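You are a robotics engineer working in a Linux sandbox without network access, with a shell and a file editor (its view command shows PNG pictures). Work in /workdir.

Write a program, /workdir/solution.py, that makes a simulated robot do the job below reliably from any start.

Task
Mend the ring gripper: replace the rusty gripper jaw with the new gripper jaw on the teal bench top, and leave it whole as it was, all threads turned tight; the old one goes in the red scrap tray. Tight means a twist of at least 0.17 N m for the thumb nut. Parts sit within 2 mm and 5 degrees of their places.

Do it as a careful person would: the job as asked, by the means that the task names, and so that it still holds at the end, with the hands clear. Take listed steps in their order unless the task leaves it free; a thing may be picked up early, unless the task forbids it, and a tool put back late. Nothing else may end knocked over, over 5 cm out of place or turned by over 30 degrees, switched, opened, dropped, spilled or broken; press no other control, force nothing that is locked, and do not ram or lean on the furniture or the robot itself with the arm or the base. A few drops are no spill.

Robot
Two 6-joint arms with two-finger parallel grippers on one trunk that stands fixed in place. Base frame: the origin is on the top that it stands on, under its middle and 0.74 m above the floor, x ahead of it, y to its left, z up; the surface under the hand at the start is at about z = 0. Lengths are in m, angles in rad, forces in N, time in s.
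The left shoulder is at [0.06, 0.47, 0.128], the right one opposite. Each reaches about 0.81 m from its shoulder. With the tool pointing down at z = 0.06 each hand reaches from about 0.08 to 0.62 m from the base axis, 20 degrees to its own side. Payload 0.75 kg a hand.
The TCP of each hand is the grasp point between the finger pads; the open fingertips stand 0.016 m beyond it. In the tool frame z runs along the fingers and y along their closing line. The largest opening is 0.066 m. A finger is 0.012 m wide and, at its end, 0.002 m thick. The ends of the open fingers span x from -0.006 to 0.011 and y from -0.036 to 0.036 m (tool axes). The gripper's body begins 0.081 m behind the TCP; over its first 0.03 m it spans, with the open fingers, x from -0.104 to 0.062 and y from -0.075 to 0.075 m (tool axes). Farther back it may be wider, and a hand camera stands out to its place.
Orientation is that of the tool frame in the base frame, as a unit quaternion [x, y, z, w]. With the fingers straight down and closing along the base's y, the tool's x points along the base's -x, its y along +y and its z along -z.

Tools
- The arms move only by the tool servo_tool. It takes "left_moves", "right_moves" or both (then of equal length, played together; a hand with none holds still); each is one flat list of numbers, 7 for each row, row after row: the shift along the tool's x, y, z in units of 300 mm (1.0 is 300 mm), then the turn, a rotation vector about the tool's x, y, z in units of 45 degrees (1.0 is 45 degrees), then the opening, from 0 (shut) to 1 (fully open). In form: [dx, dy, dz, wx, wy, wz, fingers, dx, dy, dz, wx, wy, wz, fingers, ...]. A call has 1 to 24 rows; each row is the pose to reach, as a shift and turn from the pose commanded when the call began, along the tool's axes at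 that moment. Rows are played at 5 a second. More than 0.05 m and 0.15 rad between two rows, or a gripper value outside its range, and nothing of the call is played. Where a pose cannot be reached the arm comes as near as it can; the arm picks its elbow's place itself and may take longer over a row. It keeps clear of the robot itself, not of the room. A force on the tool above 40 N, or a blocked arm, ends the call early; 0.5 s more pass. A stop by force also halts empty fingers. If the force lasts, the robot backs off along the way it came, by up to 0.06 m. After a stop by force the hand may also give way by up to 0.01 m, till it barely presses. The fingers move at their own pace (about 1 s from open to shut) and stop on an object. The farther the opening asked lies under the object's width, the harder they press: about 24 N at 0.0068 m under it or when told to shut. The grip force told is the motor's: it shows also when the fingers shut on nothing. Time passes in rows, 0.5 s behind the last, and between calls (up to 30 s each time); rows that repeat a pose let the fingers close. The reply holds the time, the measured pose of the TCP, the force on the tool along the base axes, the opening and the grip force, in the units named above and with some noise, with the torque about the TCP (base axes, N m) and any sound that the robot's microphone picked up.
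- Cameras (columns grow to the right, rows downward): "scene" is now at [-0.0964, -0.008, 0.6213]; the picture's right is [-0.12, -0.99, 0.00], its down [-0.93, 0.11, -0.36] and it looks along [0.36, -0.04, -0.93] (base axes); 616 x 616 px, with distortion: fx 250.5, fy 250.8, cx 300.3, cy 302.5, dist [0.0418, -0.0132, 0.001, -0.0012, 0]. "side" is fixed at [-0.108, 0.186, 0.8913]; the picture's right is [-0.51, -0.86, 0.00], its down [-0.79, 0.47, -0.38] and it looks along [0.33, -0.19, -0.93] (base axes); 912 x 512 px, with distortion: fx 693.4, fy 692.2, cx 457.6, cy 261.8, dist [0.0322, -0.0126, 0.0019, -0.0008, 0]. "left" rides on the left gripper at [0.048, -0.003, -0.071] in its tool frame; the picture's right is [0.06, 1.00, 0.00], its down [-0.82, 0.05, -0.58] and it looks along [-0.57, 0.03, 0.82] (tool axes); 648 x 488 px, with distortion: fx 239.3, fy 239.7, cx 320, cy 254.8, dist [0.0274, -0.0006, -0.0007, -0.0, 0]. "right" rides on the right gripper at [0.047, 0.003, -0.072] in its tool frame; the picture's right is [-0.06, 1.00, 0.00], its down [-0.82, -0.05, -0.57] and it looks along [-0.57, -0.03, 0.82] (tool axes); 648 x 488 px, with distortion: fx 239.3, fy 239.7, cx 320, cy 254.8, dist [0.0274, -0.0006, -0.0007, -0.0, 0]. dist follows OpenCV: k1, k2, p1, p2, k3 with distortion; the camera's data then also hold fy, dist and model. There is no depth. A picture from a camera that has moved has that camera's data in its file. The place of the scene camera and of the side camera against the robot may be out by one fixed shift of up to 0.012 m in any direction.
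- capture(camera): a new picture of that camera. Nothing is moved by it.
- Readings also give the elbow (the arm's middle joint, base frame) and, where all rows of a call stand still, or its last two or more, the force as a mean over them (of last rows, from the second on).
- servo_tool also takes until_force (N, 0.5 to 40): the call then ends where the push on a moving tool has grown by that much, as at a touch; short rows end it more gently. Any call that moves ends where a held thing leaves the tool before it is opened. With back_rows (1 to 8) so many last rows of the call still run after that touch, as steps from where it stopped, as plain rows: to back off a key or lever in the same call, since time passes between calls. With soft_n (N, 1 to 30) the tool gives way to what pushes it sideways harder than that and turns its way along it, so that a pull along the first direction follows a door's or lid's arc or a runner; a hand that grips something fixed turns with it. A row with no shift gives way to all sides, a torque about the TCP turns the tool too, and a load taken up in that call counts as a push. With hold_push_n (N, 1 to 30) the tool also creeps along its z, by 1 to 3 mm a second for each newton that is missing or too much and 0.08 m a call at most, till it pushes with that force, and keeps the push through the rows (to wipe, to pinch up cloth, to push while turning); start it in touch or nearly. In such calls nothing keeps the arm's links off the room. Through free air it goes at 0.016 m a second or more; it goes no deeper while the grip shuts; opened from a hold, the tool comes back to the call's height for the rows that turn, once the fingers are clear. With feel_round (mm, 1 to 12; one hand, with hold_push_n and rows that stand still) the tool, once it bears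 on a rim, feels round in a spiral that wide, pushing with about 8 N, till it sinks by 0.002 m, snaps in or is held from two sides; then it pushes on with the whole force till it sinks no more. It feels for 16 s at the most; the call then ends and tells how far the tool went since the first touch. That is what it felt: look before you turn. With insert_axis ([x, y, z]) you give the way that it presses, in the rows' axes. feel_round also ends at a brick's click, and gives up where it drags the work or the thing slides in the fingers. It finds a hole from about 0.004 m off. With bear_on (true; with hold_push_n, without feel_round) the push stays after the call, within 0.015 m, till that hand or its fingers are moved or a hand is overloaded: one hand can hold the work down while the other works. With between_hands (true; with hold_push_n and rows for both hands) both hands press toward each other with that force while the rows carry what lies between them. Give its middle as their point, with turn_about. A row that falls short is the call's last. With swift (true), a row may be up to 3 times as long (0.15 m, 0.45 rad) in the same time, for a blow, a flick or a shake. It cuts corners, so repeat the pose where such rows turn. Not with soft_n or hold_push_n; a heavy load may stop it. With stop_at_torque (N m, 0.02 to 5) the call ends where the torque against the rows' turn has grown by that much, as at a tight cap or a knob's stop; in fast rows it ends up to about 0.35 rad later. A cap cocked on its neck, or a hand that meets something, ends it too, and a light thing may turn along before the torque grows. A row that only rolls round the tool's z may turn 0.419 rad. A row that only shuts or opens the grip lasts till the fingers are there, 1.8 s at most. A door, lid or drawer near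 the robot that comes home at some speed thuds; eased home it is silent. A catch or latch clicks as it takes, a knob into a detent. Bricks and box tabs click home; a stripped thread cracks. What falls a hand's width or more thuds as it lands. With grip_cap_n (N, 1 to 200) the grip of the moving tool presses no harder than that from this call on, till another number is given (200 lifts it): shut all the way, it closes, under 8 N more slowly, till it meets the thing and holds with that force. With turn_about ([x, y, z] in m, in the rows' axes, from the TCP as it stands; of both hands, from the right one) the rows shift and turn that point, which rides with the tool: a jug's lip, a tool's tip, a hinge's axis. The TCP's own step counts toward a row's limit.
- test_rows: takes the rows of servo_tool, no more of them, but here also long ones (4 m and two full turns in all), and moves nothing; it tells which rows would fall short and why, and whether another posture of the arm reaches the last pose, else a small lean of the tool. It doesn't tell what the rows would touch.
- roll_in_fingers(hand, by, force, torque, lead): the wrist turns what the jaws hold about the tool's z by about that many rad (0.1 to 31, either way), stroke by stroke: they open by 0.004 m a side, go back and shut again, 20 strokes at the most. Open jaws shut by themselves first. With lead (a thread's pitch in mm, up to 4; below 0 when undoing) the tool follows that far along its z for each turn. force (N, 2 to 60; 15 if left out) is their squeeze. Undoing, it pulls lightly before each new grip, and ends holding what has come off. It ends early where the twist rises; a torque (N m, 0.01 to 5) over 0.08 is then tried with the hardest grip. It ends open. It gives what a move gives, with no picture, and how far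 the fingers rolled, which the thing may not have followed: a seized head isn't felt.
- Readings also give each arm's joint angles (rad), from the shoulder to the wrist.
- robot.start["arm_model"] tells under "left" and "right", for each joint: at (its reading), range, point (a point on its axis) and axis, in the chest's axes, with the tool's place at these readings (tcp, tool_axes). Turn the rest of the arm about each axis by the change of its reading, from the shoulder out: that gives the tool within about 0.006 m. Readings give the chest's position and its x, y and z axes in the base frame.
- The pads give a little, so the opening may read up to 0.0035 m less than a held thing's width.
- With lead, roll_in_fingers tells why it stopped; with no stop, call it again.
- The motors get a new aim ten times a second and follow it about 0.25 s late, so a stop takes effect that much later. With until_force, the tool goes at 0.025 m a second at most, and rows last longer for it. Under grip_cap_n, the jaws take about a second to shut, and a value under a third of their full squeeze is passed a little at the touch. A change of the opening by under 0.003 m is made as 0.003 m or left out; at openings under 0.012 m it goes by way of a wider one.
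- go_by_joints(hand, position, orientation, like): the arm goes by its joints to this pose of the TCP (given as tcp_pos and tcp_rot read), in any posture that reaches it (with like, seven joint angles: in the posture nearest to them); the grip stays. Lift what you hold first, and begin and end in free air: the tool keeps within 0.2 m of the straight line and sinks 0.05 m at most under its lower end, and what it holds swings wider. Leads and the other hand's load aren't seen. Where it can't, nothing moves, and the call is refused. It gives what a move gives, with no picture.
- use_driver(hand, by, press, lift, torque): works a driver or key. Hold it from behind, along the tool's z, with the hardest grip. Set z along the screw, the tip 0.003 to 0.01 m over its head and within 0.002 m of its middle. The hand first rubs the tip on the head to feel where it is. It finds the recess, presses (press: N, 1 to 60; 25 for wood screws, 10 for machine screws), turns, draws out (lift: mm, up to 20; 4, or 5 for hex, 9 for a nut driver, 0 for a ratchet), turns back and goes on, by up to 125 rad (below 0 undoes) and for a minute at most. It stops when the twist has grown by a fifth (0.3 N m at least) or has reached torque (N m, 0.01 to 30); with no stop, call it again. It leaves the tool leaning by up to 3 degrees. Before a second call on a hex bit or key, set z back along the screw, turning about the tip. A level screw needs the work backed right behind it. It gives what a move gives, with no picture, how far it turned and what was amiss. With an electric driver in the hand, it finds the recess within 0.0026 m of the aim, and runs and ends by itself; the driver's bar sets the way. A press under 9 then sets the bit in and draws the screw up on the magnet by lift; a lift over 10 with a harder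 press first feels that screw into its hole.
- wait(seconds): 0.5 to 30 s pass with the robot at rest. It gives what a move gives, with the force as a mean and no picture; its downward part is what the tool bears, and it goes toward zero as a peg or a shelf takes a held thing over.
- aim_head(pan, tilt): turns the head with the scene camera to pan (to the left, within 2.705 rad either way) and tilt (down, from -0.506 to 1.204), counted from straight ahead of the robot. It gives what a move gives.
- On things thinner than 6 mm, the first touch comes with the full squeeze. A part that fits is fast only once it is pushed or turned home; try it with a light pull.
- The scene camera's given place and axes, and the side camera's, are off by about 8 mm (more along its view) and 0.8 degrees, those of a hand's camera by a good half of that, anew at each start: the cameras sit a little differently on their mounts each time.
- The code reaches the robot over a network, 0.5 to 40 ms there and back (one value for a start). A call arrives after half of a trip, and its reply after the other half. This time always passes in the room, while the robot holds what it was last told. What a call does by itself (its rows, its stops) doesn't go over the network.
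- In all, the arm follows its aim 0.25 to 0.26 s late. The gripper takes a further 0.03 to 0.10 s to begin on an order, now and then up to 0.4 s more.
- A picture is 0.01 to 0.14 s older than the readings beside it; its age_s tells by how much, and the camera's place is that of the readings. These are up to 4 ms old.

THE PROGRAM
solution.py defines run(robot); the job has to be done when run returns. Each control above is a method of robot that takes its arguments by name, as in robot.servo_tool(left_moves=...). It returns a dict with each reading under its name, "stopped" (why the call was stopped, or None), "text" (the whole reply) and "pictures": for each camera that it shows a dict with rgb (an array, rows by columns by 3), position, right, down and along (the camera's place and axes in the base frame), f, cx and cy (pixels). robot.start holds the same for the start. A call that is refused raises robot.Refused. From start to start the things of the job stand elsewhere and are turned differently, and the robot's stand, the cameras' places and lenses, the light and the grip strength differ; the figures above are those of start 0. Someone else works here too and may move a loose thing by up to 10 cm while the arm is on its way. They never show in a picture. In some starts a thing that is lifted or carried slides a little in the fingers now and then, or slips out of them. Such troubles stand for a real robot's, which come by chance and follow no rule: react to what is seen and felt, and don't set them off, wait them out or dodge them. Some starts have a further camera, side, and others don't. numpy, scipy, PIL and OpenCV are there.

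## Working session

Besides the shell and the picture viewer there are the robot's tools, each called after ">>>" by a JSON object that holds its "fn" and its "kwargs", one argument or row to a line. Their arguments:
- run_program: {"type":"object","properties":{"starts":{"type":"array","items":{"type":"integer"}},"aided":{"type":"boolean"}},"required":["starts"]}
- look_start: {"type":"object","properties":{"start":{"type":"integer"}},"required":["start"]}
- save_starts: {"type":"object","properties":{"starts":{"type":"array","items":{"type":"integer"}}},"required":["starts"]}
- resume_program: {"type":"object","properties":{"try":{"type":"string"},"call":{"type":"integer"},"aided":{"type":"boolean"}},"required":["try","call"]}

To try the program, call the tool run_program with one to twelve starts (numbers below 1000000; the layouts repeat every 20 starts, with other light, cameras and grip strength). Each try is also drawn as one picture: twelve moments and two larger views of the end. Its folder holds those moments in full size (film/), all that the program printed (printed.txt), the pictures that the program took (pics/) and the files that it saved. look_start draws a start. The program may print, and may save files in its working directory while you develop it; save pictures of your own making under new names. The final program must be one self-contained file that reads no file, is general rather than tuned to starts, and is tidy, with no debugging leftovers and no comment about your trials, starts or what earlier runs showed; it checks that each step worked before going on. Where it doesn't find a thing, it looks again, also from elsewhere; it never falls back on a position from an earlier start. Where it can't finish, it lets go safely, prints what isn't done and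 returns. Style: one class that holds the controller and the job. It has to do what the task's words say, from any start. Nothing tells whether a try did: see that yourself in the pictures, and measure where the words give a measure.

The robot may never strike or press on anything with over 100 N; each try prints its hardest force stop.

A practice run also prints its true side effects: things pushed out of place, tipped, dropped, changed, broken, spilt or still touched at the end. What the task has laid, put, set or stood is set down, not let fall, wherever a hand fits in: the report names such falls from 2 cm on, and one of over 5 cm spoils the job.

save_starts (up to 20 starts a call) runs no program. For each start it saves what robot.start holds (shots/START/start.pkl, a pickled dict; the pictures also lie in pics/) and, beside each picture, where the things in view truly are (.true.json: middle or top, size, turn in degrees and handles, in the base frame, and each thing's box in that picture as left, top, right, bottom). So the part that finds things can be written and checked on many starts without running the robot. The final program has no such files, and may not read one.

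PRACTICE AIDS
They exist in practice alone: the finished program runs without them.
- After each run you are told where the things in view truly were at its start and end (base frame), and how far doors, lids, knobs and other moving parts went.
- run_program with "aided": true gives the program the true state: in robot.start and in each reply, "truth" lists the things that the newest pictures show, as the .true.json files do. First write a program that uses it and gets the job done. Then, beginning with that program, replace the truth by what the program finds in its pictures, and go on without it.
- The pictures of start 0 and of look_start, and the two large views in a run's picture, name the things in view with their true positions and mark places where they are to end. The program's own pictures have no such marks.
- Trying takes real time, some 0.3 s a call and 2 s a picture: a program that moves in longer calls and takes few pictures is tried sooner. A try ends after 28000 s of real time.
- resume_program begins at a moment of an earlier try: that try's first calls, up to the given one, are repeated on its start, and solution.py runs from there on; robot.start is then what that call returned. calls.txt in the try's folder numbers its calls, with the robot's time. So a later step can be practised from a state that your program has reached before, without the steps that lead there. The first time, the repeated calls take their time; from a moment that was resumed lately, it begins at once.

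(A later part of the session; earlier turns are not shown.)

View /workdir/v/m.png

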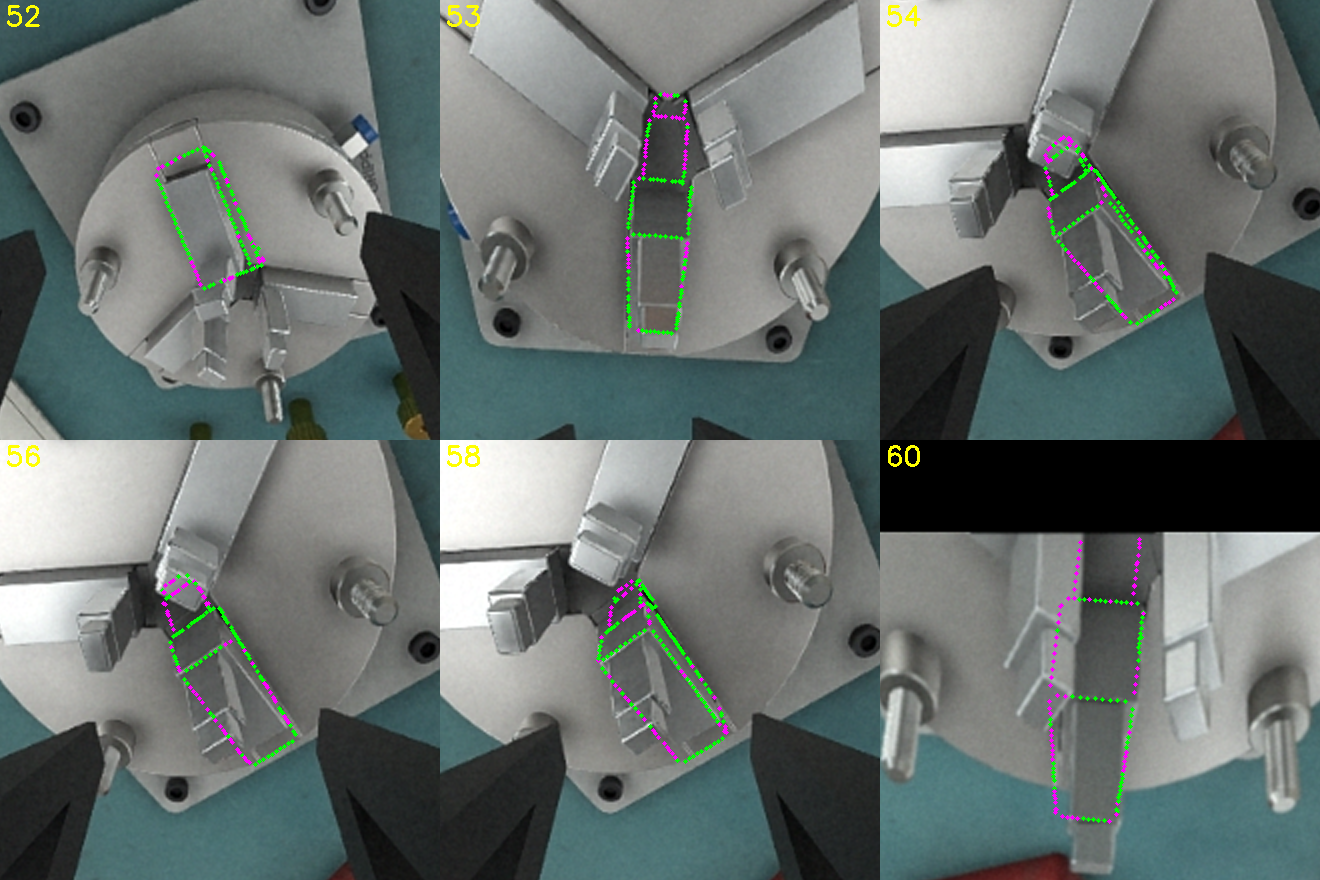

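```bash
cd /workdir && wc -l part*.py job.py && cat part1.py && cat part2.py
```

```text
   141 part1.py
   469 part2.py
   403 part2_v022.py
   438 part2_v024.py
   456 part2_v025.py
   469 part2_v029.py
   106 part3.py
   967 part4.py
   787 part4_v022.py
   895 part4_v024.py
   903 part4_v025.py
   939 part4_v029.py
  1683 job.py
  8656 total
"""Replaces the rusty jaw of the ring gripper.

All places are reckoned in a frame that is tied to the ring gripper as the scene camera first sees it. The
hand cameras measure the arms' errors against it, and every part is measured by fitting its edges.
"""
import itertools
from functools import partial
from types import SimpleNamespace as Record

import cv2
import numpy as np
from numpy.linalg import inv, norm

MM, DEG, TURN = 0.001, np.pi / 180, 2 * np.pi
HANDS = ('left', 'right')
SAME = np.eye(4)
NO_FIT = Record(pose=None, share=0.0, count=0)

# ---- The robot ------------------------------------------------------------------------------
JOINTS = [0, 1, 3, 4, 5, 6]                                 # the readings that belong to real joints
FRICTION = np.array([2, 19, 7.0, 1.5, 3.5, 6.0]) * 1e-3     # lag of a moving joint behind its aim
SAG = np.array([12, 32, 22, 30, 18, 22]) * 1e-3             # most that a joint hangs below its aim
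JERK = np.array([1.3, 3, 2.5, 1.5, 2, 2.5]) * 1e-3          # scatter of a joint's small steps
FULL_OPENING, REACH = 66 * MM, (180 * MM, 560 * MM)
FINGER = np.array([[9.1, 0.19, 15.5], [-0.89, -0.11, 14.74],        # corners of a finger's outline:
                   [15.34, 17.73, -20], [-15.8, 3.99, -25]]) * MM   # two at the tip, two farther up
FINGER_BALLS = np.array([(x, radius, z, radius) for z, radius, back, front in (
    (14, 1.5, 0.5, 7.5), (9, 2.2, -1, 8), (4, 3, -2, 8), (-3, 4.5, -3, 8), (-12, 7, -4, 7), (-28, 12, -4, 4),
    (-50, 17, -3, 3)) for x in np.linspace(back, front, 3)]) * MM
HAND_BALLS = np.array([[0, 55, -88, 28], [0, -55, -88, 28], [0, 0, -90, 30], [45, 0, -80, 20], [-45, 0, -125, 26],
                       [-82, 12, -120, 28], [-82, -12, -120, 28], [0, 0, -150, 40], [0, 0, -200, 45]]) * MM

# ---- The ring gripper, in its own frame -----------------------------------------------------
STUDS = [45 * MM * np.array([np.cos(a), np.sin(a)]) for a in np.radians([90, 210, 330])]
SLOTS = np.radians([30, 150, 270])
JAW_RADIUS, JAW_SEAT, COVER_SEAT, RING_SEAT, NUT_SEAT = 25.5 * MM, 42 * MM, 60 * MM, 65 * MM, 69 * MM
PITCH, THREAD = 1 * MM, 6 * MM
TRAY_FLOOR = 4 * MM

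# ---- Ways of working ------------------------------------------------------------------------
MARGIN, OVERHEAD, HOVER = 8 * MM, 15 * MM, 50 * MM          # room kept beside things, over them, and before a grip
LEAN, SLANT = 56 * DEG, 22 * DEG                            # most that the fingers, and their closing line, may tilt
CLEAR, GIVE = 2.5 * MM, 0.010                               # height before a landing; the shoulder's lag at a touch
BENCH_GRID = np.stack(np.meshgrid(np.arange(-20, 60), np.arange(-60, 60), 0), -1)[:, :, 0] * 10 * MM
NUT_GRIP, NUT_OPENING = 104 * MM, 32 * MM                   # height of the tool at a nut; the fingers between strokes
SNATCH = 400                                                # rank of the holds that are the last resort
SEATING_TORQUE, TIGHT_TORQUE = 0.10, 0.21                   # a nut is on its seat; it is tight, with some to spare
SQUEEZE = 10 * MM                                           # an opening that grips a nut fully but cannot spit it out

# ---- Colours, as bounds on log(red / green), log(green / blue) and brightness against the bench's
TINTS = dict(teal=((-1.0, -0.2), (-0.35, 0.3), (0.2, 9)), orange=((0.3, 1.0), (0.55, 2.5), (0.35, 9)),
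             red=((0.55, 2.0), (-0.4, 0.35), (0.15, 9)), brass=((-0.6, 0.4), (0.4, 2.5), (0.15, 9)),
             rust=((0.2, 0.8), (0.1, 0.7), (0.1, 0.9)), steel=((-0.17, 0.17), (-0.2, 0.2), (0.65, 9)))
PURITY = dict(brass=0.25, rust=0.4, red=0.1, orange=0.08, steel=0.05)   # least share of a thing that shows its colour


class Trouble(Exception):
    """A step of the job did not work."""


# ---- Poses ----------------------------------------------------------------------------------
def frame(place=(0, 0, 0), turn=(0, 0, 0)):
    pose = np.eye(4)
    pose[:3, :3] = cv2.Rodrigues(np.array(turn, float))[0]
    pose[:3, 3] = place
    return pose


def standing(x, y, z=0.0, yaw=0.0):
    return frame((x, y, z), (0, 0, yaw))


def pointing_down(place, yaw):
    """Tool pose with the fingers down and the hand's camera looking toward yaw."""
    return frame(place, (0, 0, yaw)) @ np.diag([-1.0, 1, -1, 1])


def turn_of(pose):
    r = pose[:3, :3]
    axis = np.array([r[2, 1] - r[1, 2], r[0, 2] - r[2, 0], r[1, 0] - r[0, 1]]) / 2
    sine, cosine = norm(axis), (np.trace(r) - 1) / 2
    if cosine < -0.9:
        return cv2.Rodrigues(r)[0].ravel()
    return axis * (np.arctan2(sine, cosine) / sine if sine > 1e-9 else 1)


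def yaw_of(pose):
    return np.arctan2(pose[1, 0], pose[0, 0])


def heading(tool):
    """The yaw toward which the hand's camera looks."""
    return np.arctan2(-tool[0, 1], tool[1, 1])


def tilt_of(pose):
    return np.arccos(np.clip(pose[2, 2], -1, 1))


def wrapped(angle, period=TURN):
    return (angle + period / 2) % period - period / 2


def gap(pose, goal):
    """Shift and turn, in the axes of the common frame, that take pose to goal."""
    return np.r_[goal[:3, 3] - pose[:3, 3], turn_of(goal @ inv(pose))]


def nudged(pose, step):
    moved = frame(turn=step[3:]) @ pose
    moved[:3, 3] = pose[:3, 3] + step[:3]
    return moved


def lifted(pose, height):
    return frame((0, 0, height)) @ pose


def tipped(pose, tilt):
    """The pose turned about a level axis through its origin till it has this tilt."""
    axis = np.cross((0, 0, 1), pose[:3, 2])
    return nudged(pose, np.r_[0, 0, 0, axis / max(norm(axis), 1e-9) * (tilt - tilt_of(pose))])


def placed(pose, points):
    return np.asarray(points) @ pose[:3, :3].T + pose[:3, 3]


def lever(pivot, point):
    """The matrix that takes a small shift and turn at pivot to the same motion at point."""
    matrix = np.eye(6)
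    matrix[:3, 3:] = np.cross(np.eye(3), point - pivot).T
    return matrix


def spread(shift, turn, axes=SAME):
    """Covariance of a pose from its standard deviations along and about the given axes."""
    both = np.kron(np.eye(2), axes[:3, :3])
    return both @ np.diag(np.r_[np.broadcast_to(shift, 3), np.broadcast_to(turn, 3)] ** 2) @ both.T


# ---- Shapes: edges to look for in pictures, and solids that hide them -------------------------
def circle(x, y, z, radius, count, dark=0):
    """Edge points as rows of place, direction and darker side (1 inside, -1 outside, 0 unknown)."""
    a = np.arange(count) * TURN / count
    zero = np.zeros(count)
    return np.c_[x + radius * np.cos(a), y + radius * np.sin(a), zero + z, -np.sin(a), np.cos(a), zero, zero + dark]


def line(start, end, count, dark=0):
    start, way = np.array(start, float), np.subtract(end, start)
    along = (np.arange(count)[:, None] + 0.5) / count
    return np.c_[start + way * along, np.tile(np.r_[way / norm(way), dark], (count, 1))]


def rectangle(x0, x1, y0, y1, z, pitch, margin):
    corners = np.array([(x0, y0, z), (x1, y0, z), (x1, y1, z), (x0, y1, z)], float)
    sides = []
    for start, end in zip(corners, np.roll(corners, -1, 0)):
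        length = norm(end - start)
        trim = (end - start) * margin / length
        sides.append(line(start + trim, end - trim, max(2, round((length - 2 * margin) / pitch))))
    return np.vstack(sides)


def box_edges(x0, x1, y0, y1, z0, z1):
    uprights = [line((x, y, z0 + 1), (x, y, z1 - 1), int((z1 - z0) / 1.5)) for x in (x0, x1) for y in (y0, y1)]
    return np.vstack([rectangle(x0, x1, y0, y1, z1, 0.9, 0.8)] + uprights)


def shape(edges, tubes=(), boxes=(), rounds=()):
    """Takes millimetres. A tube is x, y, z0, z1, outer and inner radius; a box is x0, x1, y0, y1, z0, z1.

    Tubes and boxes hide what lies behind them; rounds (x, y, z0, z1, radius) are cylinders seen by their outline.
    """
    edges = np.vstack(edges)
    edges[:, :3] *= MM
    corners = [circle(x, y, z, outer, 12)[:, :3] for x, y, z0, z1, outer, _ in tubes for z in (z0, z1)]
    corners += [list(itertools.product(box[:2], box[2:4], box[4:])) for box in boxes]
    return Record(edges=edges, tubes=np.reshape(tubes, (-1, 6)) * MM, boxes=np.reshape(boxes, (-1, 6)) * MM,
                  rounds=np.reshape(rounds, (-1, 5)) * MM, corners=np.vstack(corners or [edges[:, :3] / MM]) * MM)


def outline(form, eye):
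    """The edges of a shape, with the outlines of its rounds as they look from eye."""
    edges = [form.edges]
    for x, y, z0, z1, radius in form.rounds:
        low, high = (circle(x, y, z, radius, int(12 + 1400 * radius)) for z in (z0, z1))
        facing = ((eye - low[:, :3])[:, :2] * (low[:, :2] - (x, y))).sum(1) > 0
        edges += [high[facing != (eye[2] > z1)], low[facing != (eye[2] < z0)]]
        bearing, distance = np.arctan2(eye[1] - y, eye[0] - x), np.hypot(eye[0] - x, eye[1] - y)
        if distance > 1.5 * radius:
            for a in bearing + np.arccos(radius / distance) * np.array([-1, 1]):
                foot = np.array([x + radius * np.cos(a), y + radius * np.sin(a), 0])
                edges.append(line(foot + (0, 0, z0), foot + (0, 0, z1), int((z1 - z0) / (3 * MM)) + 1))
    return np.vstack(edges)


def hidden(points, eye, form, skin=0.25 * MM):
    """Which points a shape hides from eye; all in the shape's frame."""
    ray = eye - points
    ray[np.abs(ray) < 1e-9] = 1e-9
    covered = np.zeros(len(points), bool)
    for x, y, z0, z1, outer, inner in form.tubes:
        cuts = (np.array([[z0 + skin], [z1 - skin]]) - points[:, 2]) / ray[:, 2]
        enter, leave = np.maximum(cuts.min(0), 0), np.minimum(cuts.max(0), 1)
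        start, way = points[:, :2] - (x, y), ray[:, :2]
        nearest = np.clip(-(start * way).sum(1) / (way * way).sum(1), enter, leave)
        radii = norm(start + way * np.array([nearest, enter, leave])[..., None], axis=2)
        covered |= (leave > enter) & (radii[0] < outer - skin) & (radii.max(0) > inner + skin * (inner > 0))
    for box in form.boxes:
        cuts = (np.array([box[0::2] + skin, box[1::2] - skin])[:, None] - points) / ray
        covered |= np.minimum(cuts.max(0).min(1), 1) > np.maximum(cuts.min(0).max(1), 0)
    return covered


def distance_to(form, points):
    """How far points lie outside a shape's solids (bores count as filled); all in the shape's frame."""
    points = points[:, None]
    tubes, boxes = form.tubes, form.boxes
    aside = norm(points[..., :2] - tubes[:, :2], axis=2) - tubes[:, 4]
    above = np.maximum(points[..., 2] - tubes[:, 3], tubes[:, 2] - points[..., 2])
    beyond = np.concatenate([np.stack([aside, above, np.minimum(aside, 0)], 2),
                             np.maximum(points - boxes[:, 1::2], boxes[:, 0::2] - points)], 1)
    return (norm(np.maximum(beyond, 0), axis=2) + np.minimum(beyond.max(2), 0)).min(1)


def body_shape():
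    studs = np.array(STUDS) / MM
    screws = itertools.product((-54.3, 54.3), (-68.4, 68.4))
    posts = [(x, y, *size) for x, y in studs for size in ((49.6, 60, 6), (60, 76.8, 3))]
    return shape([rectangle(-66.4, 66.4, -80.44, 80.44, 9.4, 4, 8), circle(0, 0, 49.6, 55.05, 70)]
                 + [circle(x, y, 11.9, 5.15, 12, 1) for x, y in screws],
                 tubes=[(0, 0, 9.4, 49.6, 55.05, 0)] + [(*post, 0) for post in posts],
                 boxes=[(-66.4, 66.4, -80.44, 80.44, 0, 9.4)], rounds=posts)


def flange_shape(thickness, height, collar, bore):
    return shape([circle(0, 0, height, bore, 36), circle(0, 0, height, collar, 36)]
                 + [circle(x, y, thickness, 3.35, 24) for x, y in np.array(STUDS) / MM],
                 tubes=[(0, 0, 0, thickness, 55, bore), (0, 0, 0, height, collar, bore)],
                 rounds=[(0, 0, 0, thickness, 55)])


def nut_shape():
    return shape([circle(0, 0, 34, 2.9, 12, 1), circle(0, 0, 34, 10.67, 28), circle(0, 0, 1.5, 2.9, 12, 1)],
                 tubes=[(0, 0, 22.2, 34, 10.7, 0), (0, 0, 1.5, 22.2, 6.5, 0), (0, 0, 0, 2, 6.5, 3.6)],
                 rounds=[(0, 0, 22.2, 33, 10.87), (0, 0, 0, 22.2, 6.55)])


def jaw_shape():
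    blocks = [(-16.5, 16.5, -7, 7, 0, 17.7), (-16.5, -9.5, -5, 5, 17.7, 39.8), (-16.5, -11.5, -4, 4, 39.8, 48)]
    return shape([box_edges(*block) for block in blocks] + [rectangle(-16.5, 16.5, -7, 7, 0, 1.2, 0.8)], boxes=blocks)


def tray_shape():
    walls = [(-65, -61, -50, 50), (61, 65, -50, 50), (-65, 65, -50, -46), (-65, 65, 46, 50)]
    return shape([rectangle(-65, 65, -50, 50, z, 3, 6) for z in (0, 30)], boxes=[(*wall, 0, 30) for wall in walls])


def centre_of(form, pose):
    return placed(pose, (form.corners.min(0) + form.corners.max(0)) / 2)


def grounded(form, pose):
    """The pose shifted so that the shape lies on the bench, with its middle over the origin."""
    return frame(-np.r_[centre_of(form, pose)[:2], placed(pose, form.corners)[:, 2].min()]) @ pose


def grips(x, height, ahead, yaws, width, opening):
    """Holds on an upright part that put its point x this far along the tool's x; millimetres and degrees."""
    return [Record(pose=pointing_down((x * MM, 0, height * MM), yaw * DEG) @ frame((-ahead * MM, 0, 0)),
                   width=width * MM, slack=3 * MM, opening=opening * MM, rank=0) for yaw in yaws]


def pinches(point, yaws, leans, width, sideways=0):
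    """Holds with the finger tips at a point of a fallen part; the less they lean against it, the better they rank."""
    return [Record(pose=pointing_down(np.array(point) * MM, yaw * DEG) @ frame(turn=(sideways * DEG, 0, 0))
                   @ frame(turn=(0, lean * DEG, 0)) @ frame((-4 * MM, 0, -9 * MM)),
                   width=width * MM, slack=3 * MM, opening=(width + 10) * MM, rank=abs(lean) + 2 * abs(sideways))
            for yaw in yaws for lean in leans]


def snatches(form, pose):
    """Holds from any side that take no heed of how a part lies; it may swivel as the fingers shut."""
    holds = []
    for yaw, lean in itertools.product(range(0, 360, 30), (0, 25, -25, 45, -45)):
        tool = pointing_down(centre_of(form, pose), yaw * DEG) @ frame(turn=(0, lean * DEG, 0)) @ frame((-4 * MM, 0, -9 * MM))
        span = 2 * np.abs(placed(inv(tool) @ pose, form.corners)[:, 1]).max()
        holds.append(Record(pose=inv(pose) @ tool, width=span / 2 + 6 * MM, slack=span / 2 - 3 * MM, opening=span + 8 * MM,
                            rank=SNATCH))
    return [hold for hold in holds if hold.opening < FULL_OPENING]


def rests(form, turns, step=360):
    """For each way in which a shape can lie, given as a rotation vector, its poses at every step of yaw."""
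    return [[grounded(form, frame(turn=(0, 0, yaw * DEG)) @ frame(turn=np.radians(turn))) for yaw in range(0, 360, step)]
            for turn in turns]


def tolerances(aside, up, tilt, yaw):
    return np.r_[aside * MM, aside * MM, up * MM, tilt * DEG, tilt * DEG, yaw * DEG]


def thing(name, what, tint, seat=None):
< truncated lines 321-352 >
...ace=45 * MM, grips=grips(0, 29, 1, range(0, 360, 30), 20.8, 36),
             pinches=pinches((0, 0, 27), range(0, 360, 30), (45, -45, 90, -90, 135, -135, 180), 20.8)
             + pinches((0, 0, 17), range(0, 360, 30), (0,), 33.5, 90) + pinches((0, 0, 17), range(0, 360, 30), (0,), 33.5, -90),
             catches=(8.8 * MM,), tolerance=tolerances(0.7, 1.2, 1.2, 20))
JAW = Record(form=JAW_SHAPE, area=(0.6, 20), holes=False, floors=np.array([0, 8, 43, 50, 60]) * MM,
             rests=rests(JAW_SHAPE, [(0, 0, 0), (90, 0, 0), (-90, 0, 0), (0, 90, 0), (0, -90, 0), (0, 133, 0)], 12),
             tilts=np.radians([0, 90]), space=50 * MM, grips=grips(-2.5, 24, 4, (180, 0), 13.2, 28),
             pinches=pinches((-2.5, 0, 10), (0, 180), (45, -45, 90, -90, 135, -135), 13.2)
             + pinches((0, 0, 10), (90, 270), (1, 45, -45, 90, -90), 32.4),
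             catches=(7.6 * MM,), tolerance=tolerances(0.45, 1.2, 1, 0.7))


# ---- Pictures -------------------------------------------------------------------------------
def make_view(picture):
    pose = np.eye(4)
    pose[:3] = np.c_[picture['right'], picture['down'], picture['along'], picture['position']]
    rgb = np.asarray(picture['rgb'], np.uint8)
    return Record(rgb=rgb, tone=cv2.GaussianBlur(np.sqrt(rgb.astype(np.float32) + 4), (0, 0), 0.5),
                  pose=frame(pose[:3, 3], turn_of(pose)), dist=np.array(picture.get('dist', np.zeros(5))),
                  matrix=np.array([[picture['f'], 0, picture['cx']],
                                   [0, picture.get('fy', picture['f']), picture['cy']], [0, 0, 1]]),
                  blind=np.zeros(rgb.shape[:2], bool), tool=SAME, opening=0.0, slopes=None, colours=None)


def pixels(view, points):
    seen = placed(inv(view.pose), points)
    x, y = np.moveaxis(seen[..., :2] / np.maximum(seen[..., 2:], 1e-3), -1, 0)
    r2 = np.minimum(x * x + y * y, 5)
    k1, k2, p1, p2, k3 = view.dist
    radial = 1 + r2 * (k1 + r2 * (k2 + r2 * k3))
    bent = np.stack([x * radial + 2 * p1 * x * y + p2 * (r2 + 2 * x * x),
                     y * radial + 2 * p2 * x * y + p1 * (r2 + 2 * y * y)], -1)
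    return bent * view.matrix.diagonal()[:2] + view.matrix[:2, 2]


def on_level(view, spots, height):
    """Where the rays through these pixels meet a level plane."""
    flat = cv2.undistortPoints(np.array(spots, float).reshape(-1, 1, 2), view.matrix, view.dist).reshape(-1, 2)
    rays = np.c_[flat, np.ones(len(flat))] @ view.pose[:3, :3].T
    return view.pose[:3, 3] + rays * (height - view.pose[2, 3]) / np.minimum(rays[:, 2:], -1e-3)


def in_sight(view, points, margin=3):
    """Which points the picture takes in; the fingers cannot hide what lies between them."""
    spots, (height, width) = pixels(view, points), view.blind.shape
    inside = ((spots >= margin) & (spots < (width - margin, height - margin))).all(-1)
    between = np.abs(placed(inv(view.tool), points)[..., 1]) < view.opening / 2 - 1 * MM
    inside[inside] = ~view.blind[spots[inside, 1].astype(int), spots[inside, 0].astype(int)] | between[inside]
    return inside


def shown(view, mask, points):
    """Which points are in sight at pixels of the mask."""
    spots, seen = pixels(view, points), in_sight(view, points)
    seen[seen] = mask[spots[seen, 1].round().astype(int), spots[seen, 0].round().astype(int)]
    return seen


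def tinted(view, tint):
    """The pixels of a colour; the teal of the bench sets the picture's colour balance and brightness."""
    if view.colours is None:
        red, green, blue = np.moveaxis(cv2.blur(view.rgb, (3, 3)).astype(np.float32) + 8, -1, 0)
        view.colours = np.stack([np.log(red / green), np.log(green / blue), green], -1)
        bench = view.colours[(view.colours[..., 0] < -0.18) & (np.abs(view.colours[..., 1]) < 0.25)]
        usual = np.median(bench, 0) if len(bench) > 3000 else (-0.36, 0, 130)
        view.colours = (view.colours - (usual[0] + 0.38, usual[1] + 0.04, 0)) / (1, 1, usual[2])
    low, high = np.transpose(TINTS[tint])
    return ((view.colours > low) & (view.colours < high)).all(-1) & ~view.blind


def covered(view, solids, grow=0):
    """The pixels that the convex outlines of [(shape, pose)] cover."""
    mask = np.zeros(view.blind.shape, np.uint8)
    for form, pose in solids:
        corners = placed(pose, form.corners)
        corners = corners[placed(inv(view.pose), corners)[:, 2] > 0.02]
        if len(corners) > 2:
            cv2.fillConvexPoly(mask, cv2.convexHull(pixels(view, corners).round().astype(np.int32)), 1)
    return cv2.dilate(mask, np.ones((2 * grow + 1, 2 * grow + 1), np.uint8)) > 0


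def patches(view, mask, area, height):
    """Places, at this height, of the mask's patches with an area in the given range (cm2); thin fringes come last."""
    square = np.ones((3, 3), np.uint8)
    mask = cv2.morphologyEx(mask.astype(np.uint8), cv2.MORPH_CLOSE, square)
    count, labels, stats, centres = cv2.connectedComponentsWithStats(mask)
    if count < 2:
        return []
    places, sizes = on_level(view, centres[1:], height), stats[1:, cv2.CC_STAT_AREA]
    cores = np.bincount(labels[cv2.erode(mask, square) > 0], minlength=count)[1:] + sizes / 20
    scale = (100 * placed(inv(view.pose), places)[:, 2] / view.matrix[0, 0]) ** 2
    within = (sizes * scale > area[0]) & (sizes * scale < area[1]) & (sizes > 8)
    within &= (places[:, 0] > -0.1) & (places[:, 0] < 0.6) & (np.abs(places[:, 1]) < 0.5)
    return list(places[within][np.argsort(-(cores * scale)[within])])


def visible_edges(view, parts, pose, blockers=()):
    """Edge points of rigidly joined parts [(shape, pose within the whole)] that the view should show."""
    eye, rows = view.pose[:3, 3], []
    for form, within in parts:
        where = pose @ within
        edges = outline(form, placed(inv(where), eye))
        rows.append(np.c_[placed(where, edges[:, :3]), edges[:, 3:6] @ where[:3, :3].T, edges[:, 6]])
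    rows = np.vstack(rows)
    rows = rows[in_sight(view, rows[:, :3])]
    for form, where in [(form, pose @ within) for form, within in parts] + list(blockers):
        back = inv(where)
        rows = rows[~hidden(placed(back, rows[:, :3]), placed(back, eye), form)]
    rows = rows[np.unique(pixels(view, rows[:, :3]) // 2.2 @ (1, 1000), return_index=True)[1]]
    spots = pixels(view, rows[:, :3])
    along = pixels(view, rows[:, :3] + 1e-4 * rows[:, 3:6]) - spots
    across = along[:, ::-1] * (-1, 1) / np.maximum(norm(along, axis=1, keepdims=True), 1e-9)
    return Record(points=rows[:, :3], spots=spots, across=across, dark=rows[:, 6])


def find_edges(view, edges, reach):
    """How far across each expected edge the picture's edge lies, and whether there is one."""
    steps = np.arange(-reach - 1, reach + 1.01, 0.5)
    along = edges.across[:, None, ::-1] * (-1, 1)
    rays = edges.spots[:, None] + steps[:, None] * edges.across[:, None]
    profile = sum(cv2.remap(view.tone, (rays + side * along).astype(np.float32), None, cv2.INTER_LINEAR,
                            borderMode=cv2.BORDER_REPLICATE) for side in (-1, 0, 1)) / 3
    change = profile[:, 2:] - profile[:, :-2]
    strength = norm(change, axis=2)
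    middle, steps = strength[:, 1:-1], steps[2:-2]
    peak = (middle >= strength[:, :-2]) & (middle > strength[:, 2:]) & (middle > 0.25)
    peak &= change[:, 1:-1].sum(2) * edges.dark[:, None] >= 0
    score = peak * np.minimum(middle, 1.2) * np.exp(-(steps / reach) ** 2)
    best, row = score.argmax(1), np.arange(len(score))
    before, top, after = strength[row, best], strength[row, best + 1], strength[row, best + 2]
    offset = steps[best] + 0.25 * (before - after) / np.minimum(before - 2 * top + after, -1e-6)
    found = score.max(1) > 0
    return np.where(found, offset, 0), found


def fit_pose(view, parts, guess, doubt, blockers=(), reaches=(5, 3, 2, 2), start=None):
    """Pose of rigidly joined parts that best explains the picture's edges, given a guess and its covariance."""
    pose = guess if start is None else start
    for reach in reaches:
        edges = visible_edges(view, parts, pose, blockers)
        if len(edges.points) < 8:
            return Record(pose=guess, doubt=doubt, share=0.0, count=0)
        offset, found = find_edges(view, edges, reach)
        pull = np.stack([((pixels(view, edges.points + 1e-5 * axis) - edges.spots) * edges.across).sum(1)
                         for axis in np.eye(3)], 1) / 1e-5
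        slope = np.c_[pull, np.cross(edges.points - pose[:3, 3], pull)]
        drift, step = gap(guess, pose), np.zeros(6)
        for scale in (reach / 2, reach / 3, reach / 5, reach / 5):
            weight = found / (1 + ((offset - slope @ step) / scale) ** 2) / 0.7 ** 2
            knowledge = slope.T @ (slope * weight[:, None]) + inv(doubt)
            step = np.linalg.solve(knowledge, slope.T @ (weight * offset) - inv(doubt) @ drift)
        pose = nudged(pose, step)
    matched = found & (np.abs(offset - slope @ step) < np.maximum(0.8, 0.3 * MM * norm(pull, axis=1)))
    return Record(pose=pose, doubt=inv(knowledge), share=matched.mean(), count=int(matched.sum()))


def best_shift(view, edges, reach, border=60):
    """The shift in pixels, within reach, that lays the expected edges best on the picture's, and its score."""
    if view.slopes is None:
        smooth = cv2.GaussianBlur(view.tone, (0, 0), 0.9)
        gx, gy = (cv2.Sobel(smooth, -1, *order) / 8 * ~view.blind[..., None] for order in ((1, 0), (0, 1)))
        view.slopes = [np.pad(np.clip(norm(c * gx + s * gy, axis=2) - norm(c * gy - s * gx, axis=2), 0, 0.5), border)
                       for c, s in circle(0, 0, 0, 1, 24)[:12, :2].astype(np.float32)]
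    score = np.zeros((2 * reach + 1, 2 * reach + 1), np.float32)
    ways = np.round(np.arctan2(edges.across[:, 1], edges.across[:, 0]) / (15 * DEG)).astype(int) % 12
    for (u, v), way in zip(edges.spots.round().astype(int) + border - reach, ways):
        score += view.slopes[way][v:v + 2 * reach + 1, u:u + 2 * reach + 1]
    best = np.unravel_index(score.argmax(), score.shape)
    return np.array(best[::-1]) - reach, score.max() / (len(edges.spots) + 20)


def slid_onto(view, edges, shift):
    """The level move that shifts the edges by so many pixels."""
    middle = edges.spots.mean(0)
    here, there = on_level(view, [middle, middle + shift], edges.points[:, 2].mean())
    return frame(there - here)


def best_fit(view, parts, guesses, doubt, blockers, reach, keep=4):
    """Slides each guess sideways by up to reach pixels onto the picture's edges, and fits the most promising."""
    starts = []
    for guess in guesses:
        edges = visible_edges(view, parts, guess, blockers)
        if len(edges.points) >= 12:
            shift, score = best_shift(view, edges, reach)
            starts.append((score, slid_onto(view, edges, shift) @ guess))
    starts.sort(key=lambda start: -start[0])
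    fits = [fit_pose(view, parts, start, doubt, blockers) for _, start in starts[:keep]]
    return max(fits, key=merit, default=NO_FIT)


def search_widely(view, parts, guess, doubt, blockers):
    """Fits a large, upright thing that may be centimetres and some degrees away from the guess."""
    fits = []
    for start in (guess @ standing(0, 0, 0, yaw) for yaw in np.radians([0, -5, 5])):
        edges = visible_edges(view, parts, start, blockers)
        if len(edges.points) > 60:
            start = slid_onto(view, edges, best_shift(view, edges, 55)[0]) @ start
            fits.append(fit_pose(view, parts, guess, doubt, blockers, (12, 9, 6, 4, 3, 2, 2), start))
    return max(fits, key=merit, default=NO_FIT)


def match_holes(view, form, fit, doubt, blockers, span):
    """A flange's outline tells nothing of its yaw: looks for its holes this far to either side."""
    others = [fit_pose(view, [(form, SAME)], fit.pose @ standing(0, 0, 0, yaw), doubt, blockers, (4, 2, 2))
              for yaw in np.arange(-span, span, 2.5 * DEG)]
    return better(fit, max(others, key=merit), 0.04)


def merit(fit):
    return fit.share * fit.count / (fit.count + 20)


def better(fit, rival, margin):
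    return rival if merit(rival) > merit(fit) + margin else fit


def finger_corners(opening, side):
    return (FINGER + (0, opening / 2, 0)) * (1, side, 1)


def finger_shape(opening):
    edges = []
    for side in (1, -1):
        near, far, top, inner = finger_corners(opening, side) / MM
        edges += [line(near + 0.1 * (top - near), near + 0.75 * (top - near), 14, -side),
                  line(near + 0.2 * (far - near), near + 0.8 * (far - near), 5, side),
                  line(far + 0.05 * (inner - far), inner, 16, side)]
    return shape(edges)


def mask_fingers(view, tool, opening):
    """Marks the part of a hand camera's picture that the fingers may cover."""
    mask = np.zeros(view.blind.shape, np.uint8)
    for side in (1, -1):
        near, far, top, inner = pixels(view, placed(tool, finger_corners(opening, side)))
        shoulder = near + 0.62 * (top - near)
        beyond = (side * 900, -25)
        polygon = [near, shoulder, shoulder + beyond, shoulder + (side * 900, 600), far + 4 * (inner - far), far]
        cv2.fillPoly(mask, [np.round(polygon).astype(np.int32)], 1)
    view.blind, view.tool, view.opening = cv2.dilate(mask, np.ones((7, 7), np.uint8)) > 0, tool, opening


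def find_mast(view):
    """Pose of the mast's foot, by its outline against the bench."""
    bench = Record(**vars(view))
    bench.tone = cv2.GaussianBlur(np.dstack([2 * tinted(view, 'teal')] * 3).astype(np.float32), (0, 0), 0.7)
    bench.slopes = None
    fit = best_fit(bench, [(MAST_FOOT, SAME)], [SAME], spread((0.01, 0.01, 0.002), 0.1 * DEG), MAST[1:], 12)
    return standing(*fit.pose[:2, 3]) if fit.share > 0.6 else SAME


def find_leaflet(view, known):
    """Pose of the leaflet's foot line: the nearest long, straight border between the bench and paper."""
    xs, ys = np.arange(0.1, 0.7, 2.5 * MM), np.arange(-0.5, 0.5, 5 * MM)
    grid = np.stack(np.broadcast_arrays(xs[None], ys[:, None], 0.0), -1)
    bench, unknown = shown(view, tinted(view, 'teal'), grid), shown(view, known, grid)
    paper = shown(view, tinted(view, 'steel'), grid) & ~unknown
    border = grid[:, :-34][(bench | unknown)[:, :-34] & ~bench[:, 1:-33] & paper[:, 2:-32] & ~paper[:, :-34]
                           & ~np.any([bench[:, i:i - 34] for i in range(2, 34)], 0)]
    lines = []
    for yaw in np.radians(np.arange(-45, 46)):
        ahead, along, _ = placed(standing(0, 0, 0, -yaw), border).T
        for distance in np.arange(0.1, 0.7, 4 * MM):
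            on_line = np.sort(along[np.abs(ahead - distance) < 5 * MM])
            if len(on_line) > 25:
                lines.append((len(on_line), distance, yaw, on_line[1], on_line[-2]))
    if not lines:
        return None
    nearest = min(one[1] for one in lines)
    _, distance, yaw, low, high = max(one for one in lines if one[1] < nearest + 0.03)
    return standing(0, 0, 0, yaw) @ frame((distance, (low + high) / 2, 0), (0, LEAFLET_LEAN, 0))
```

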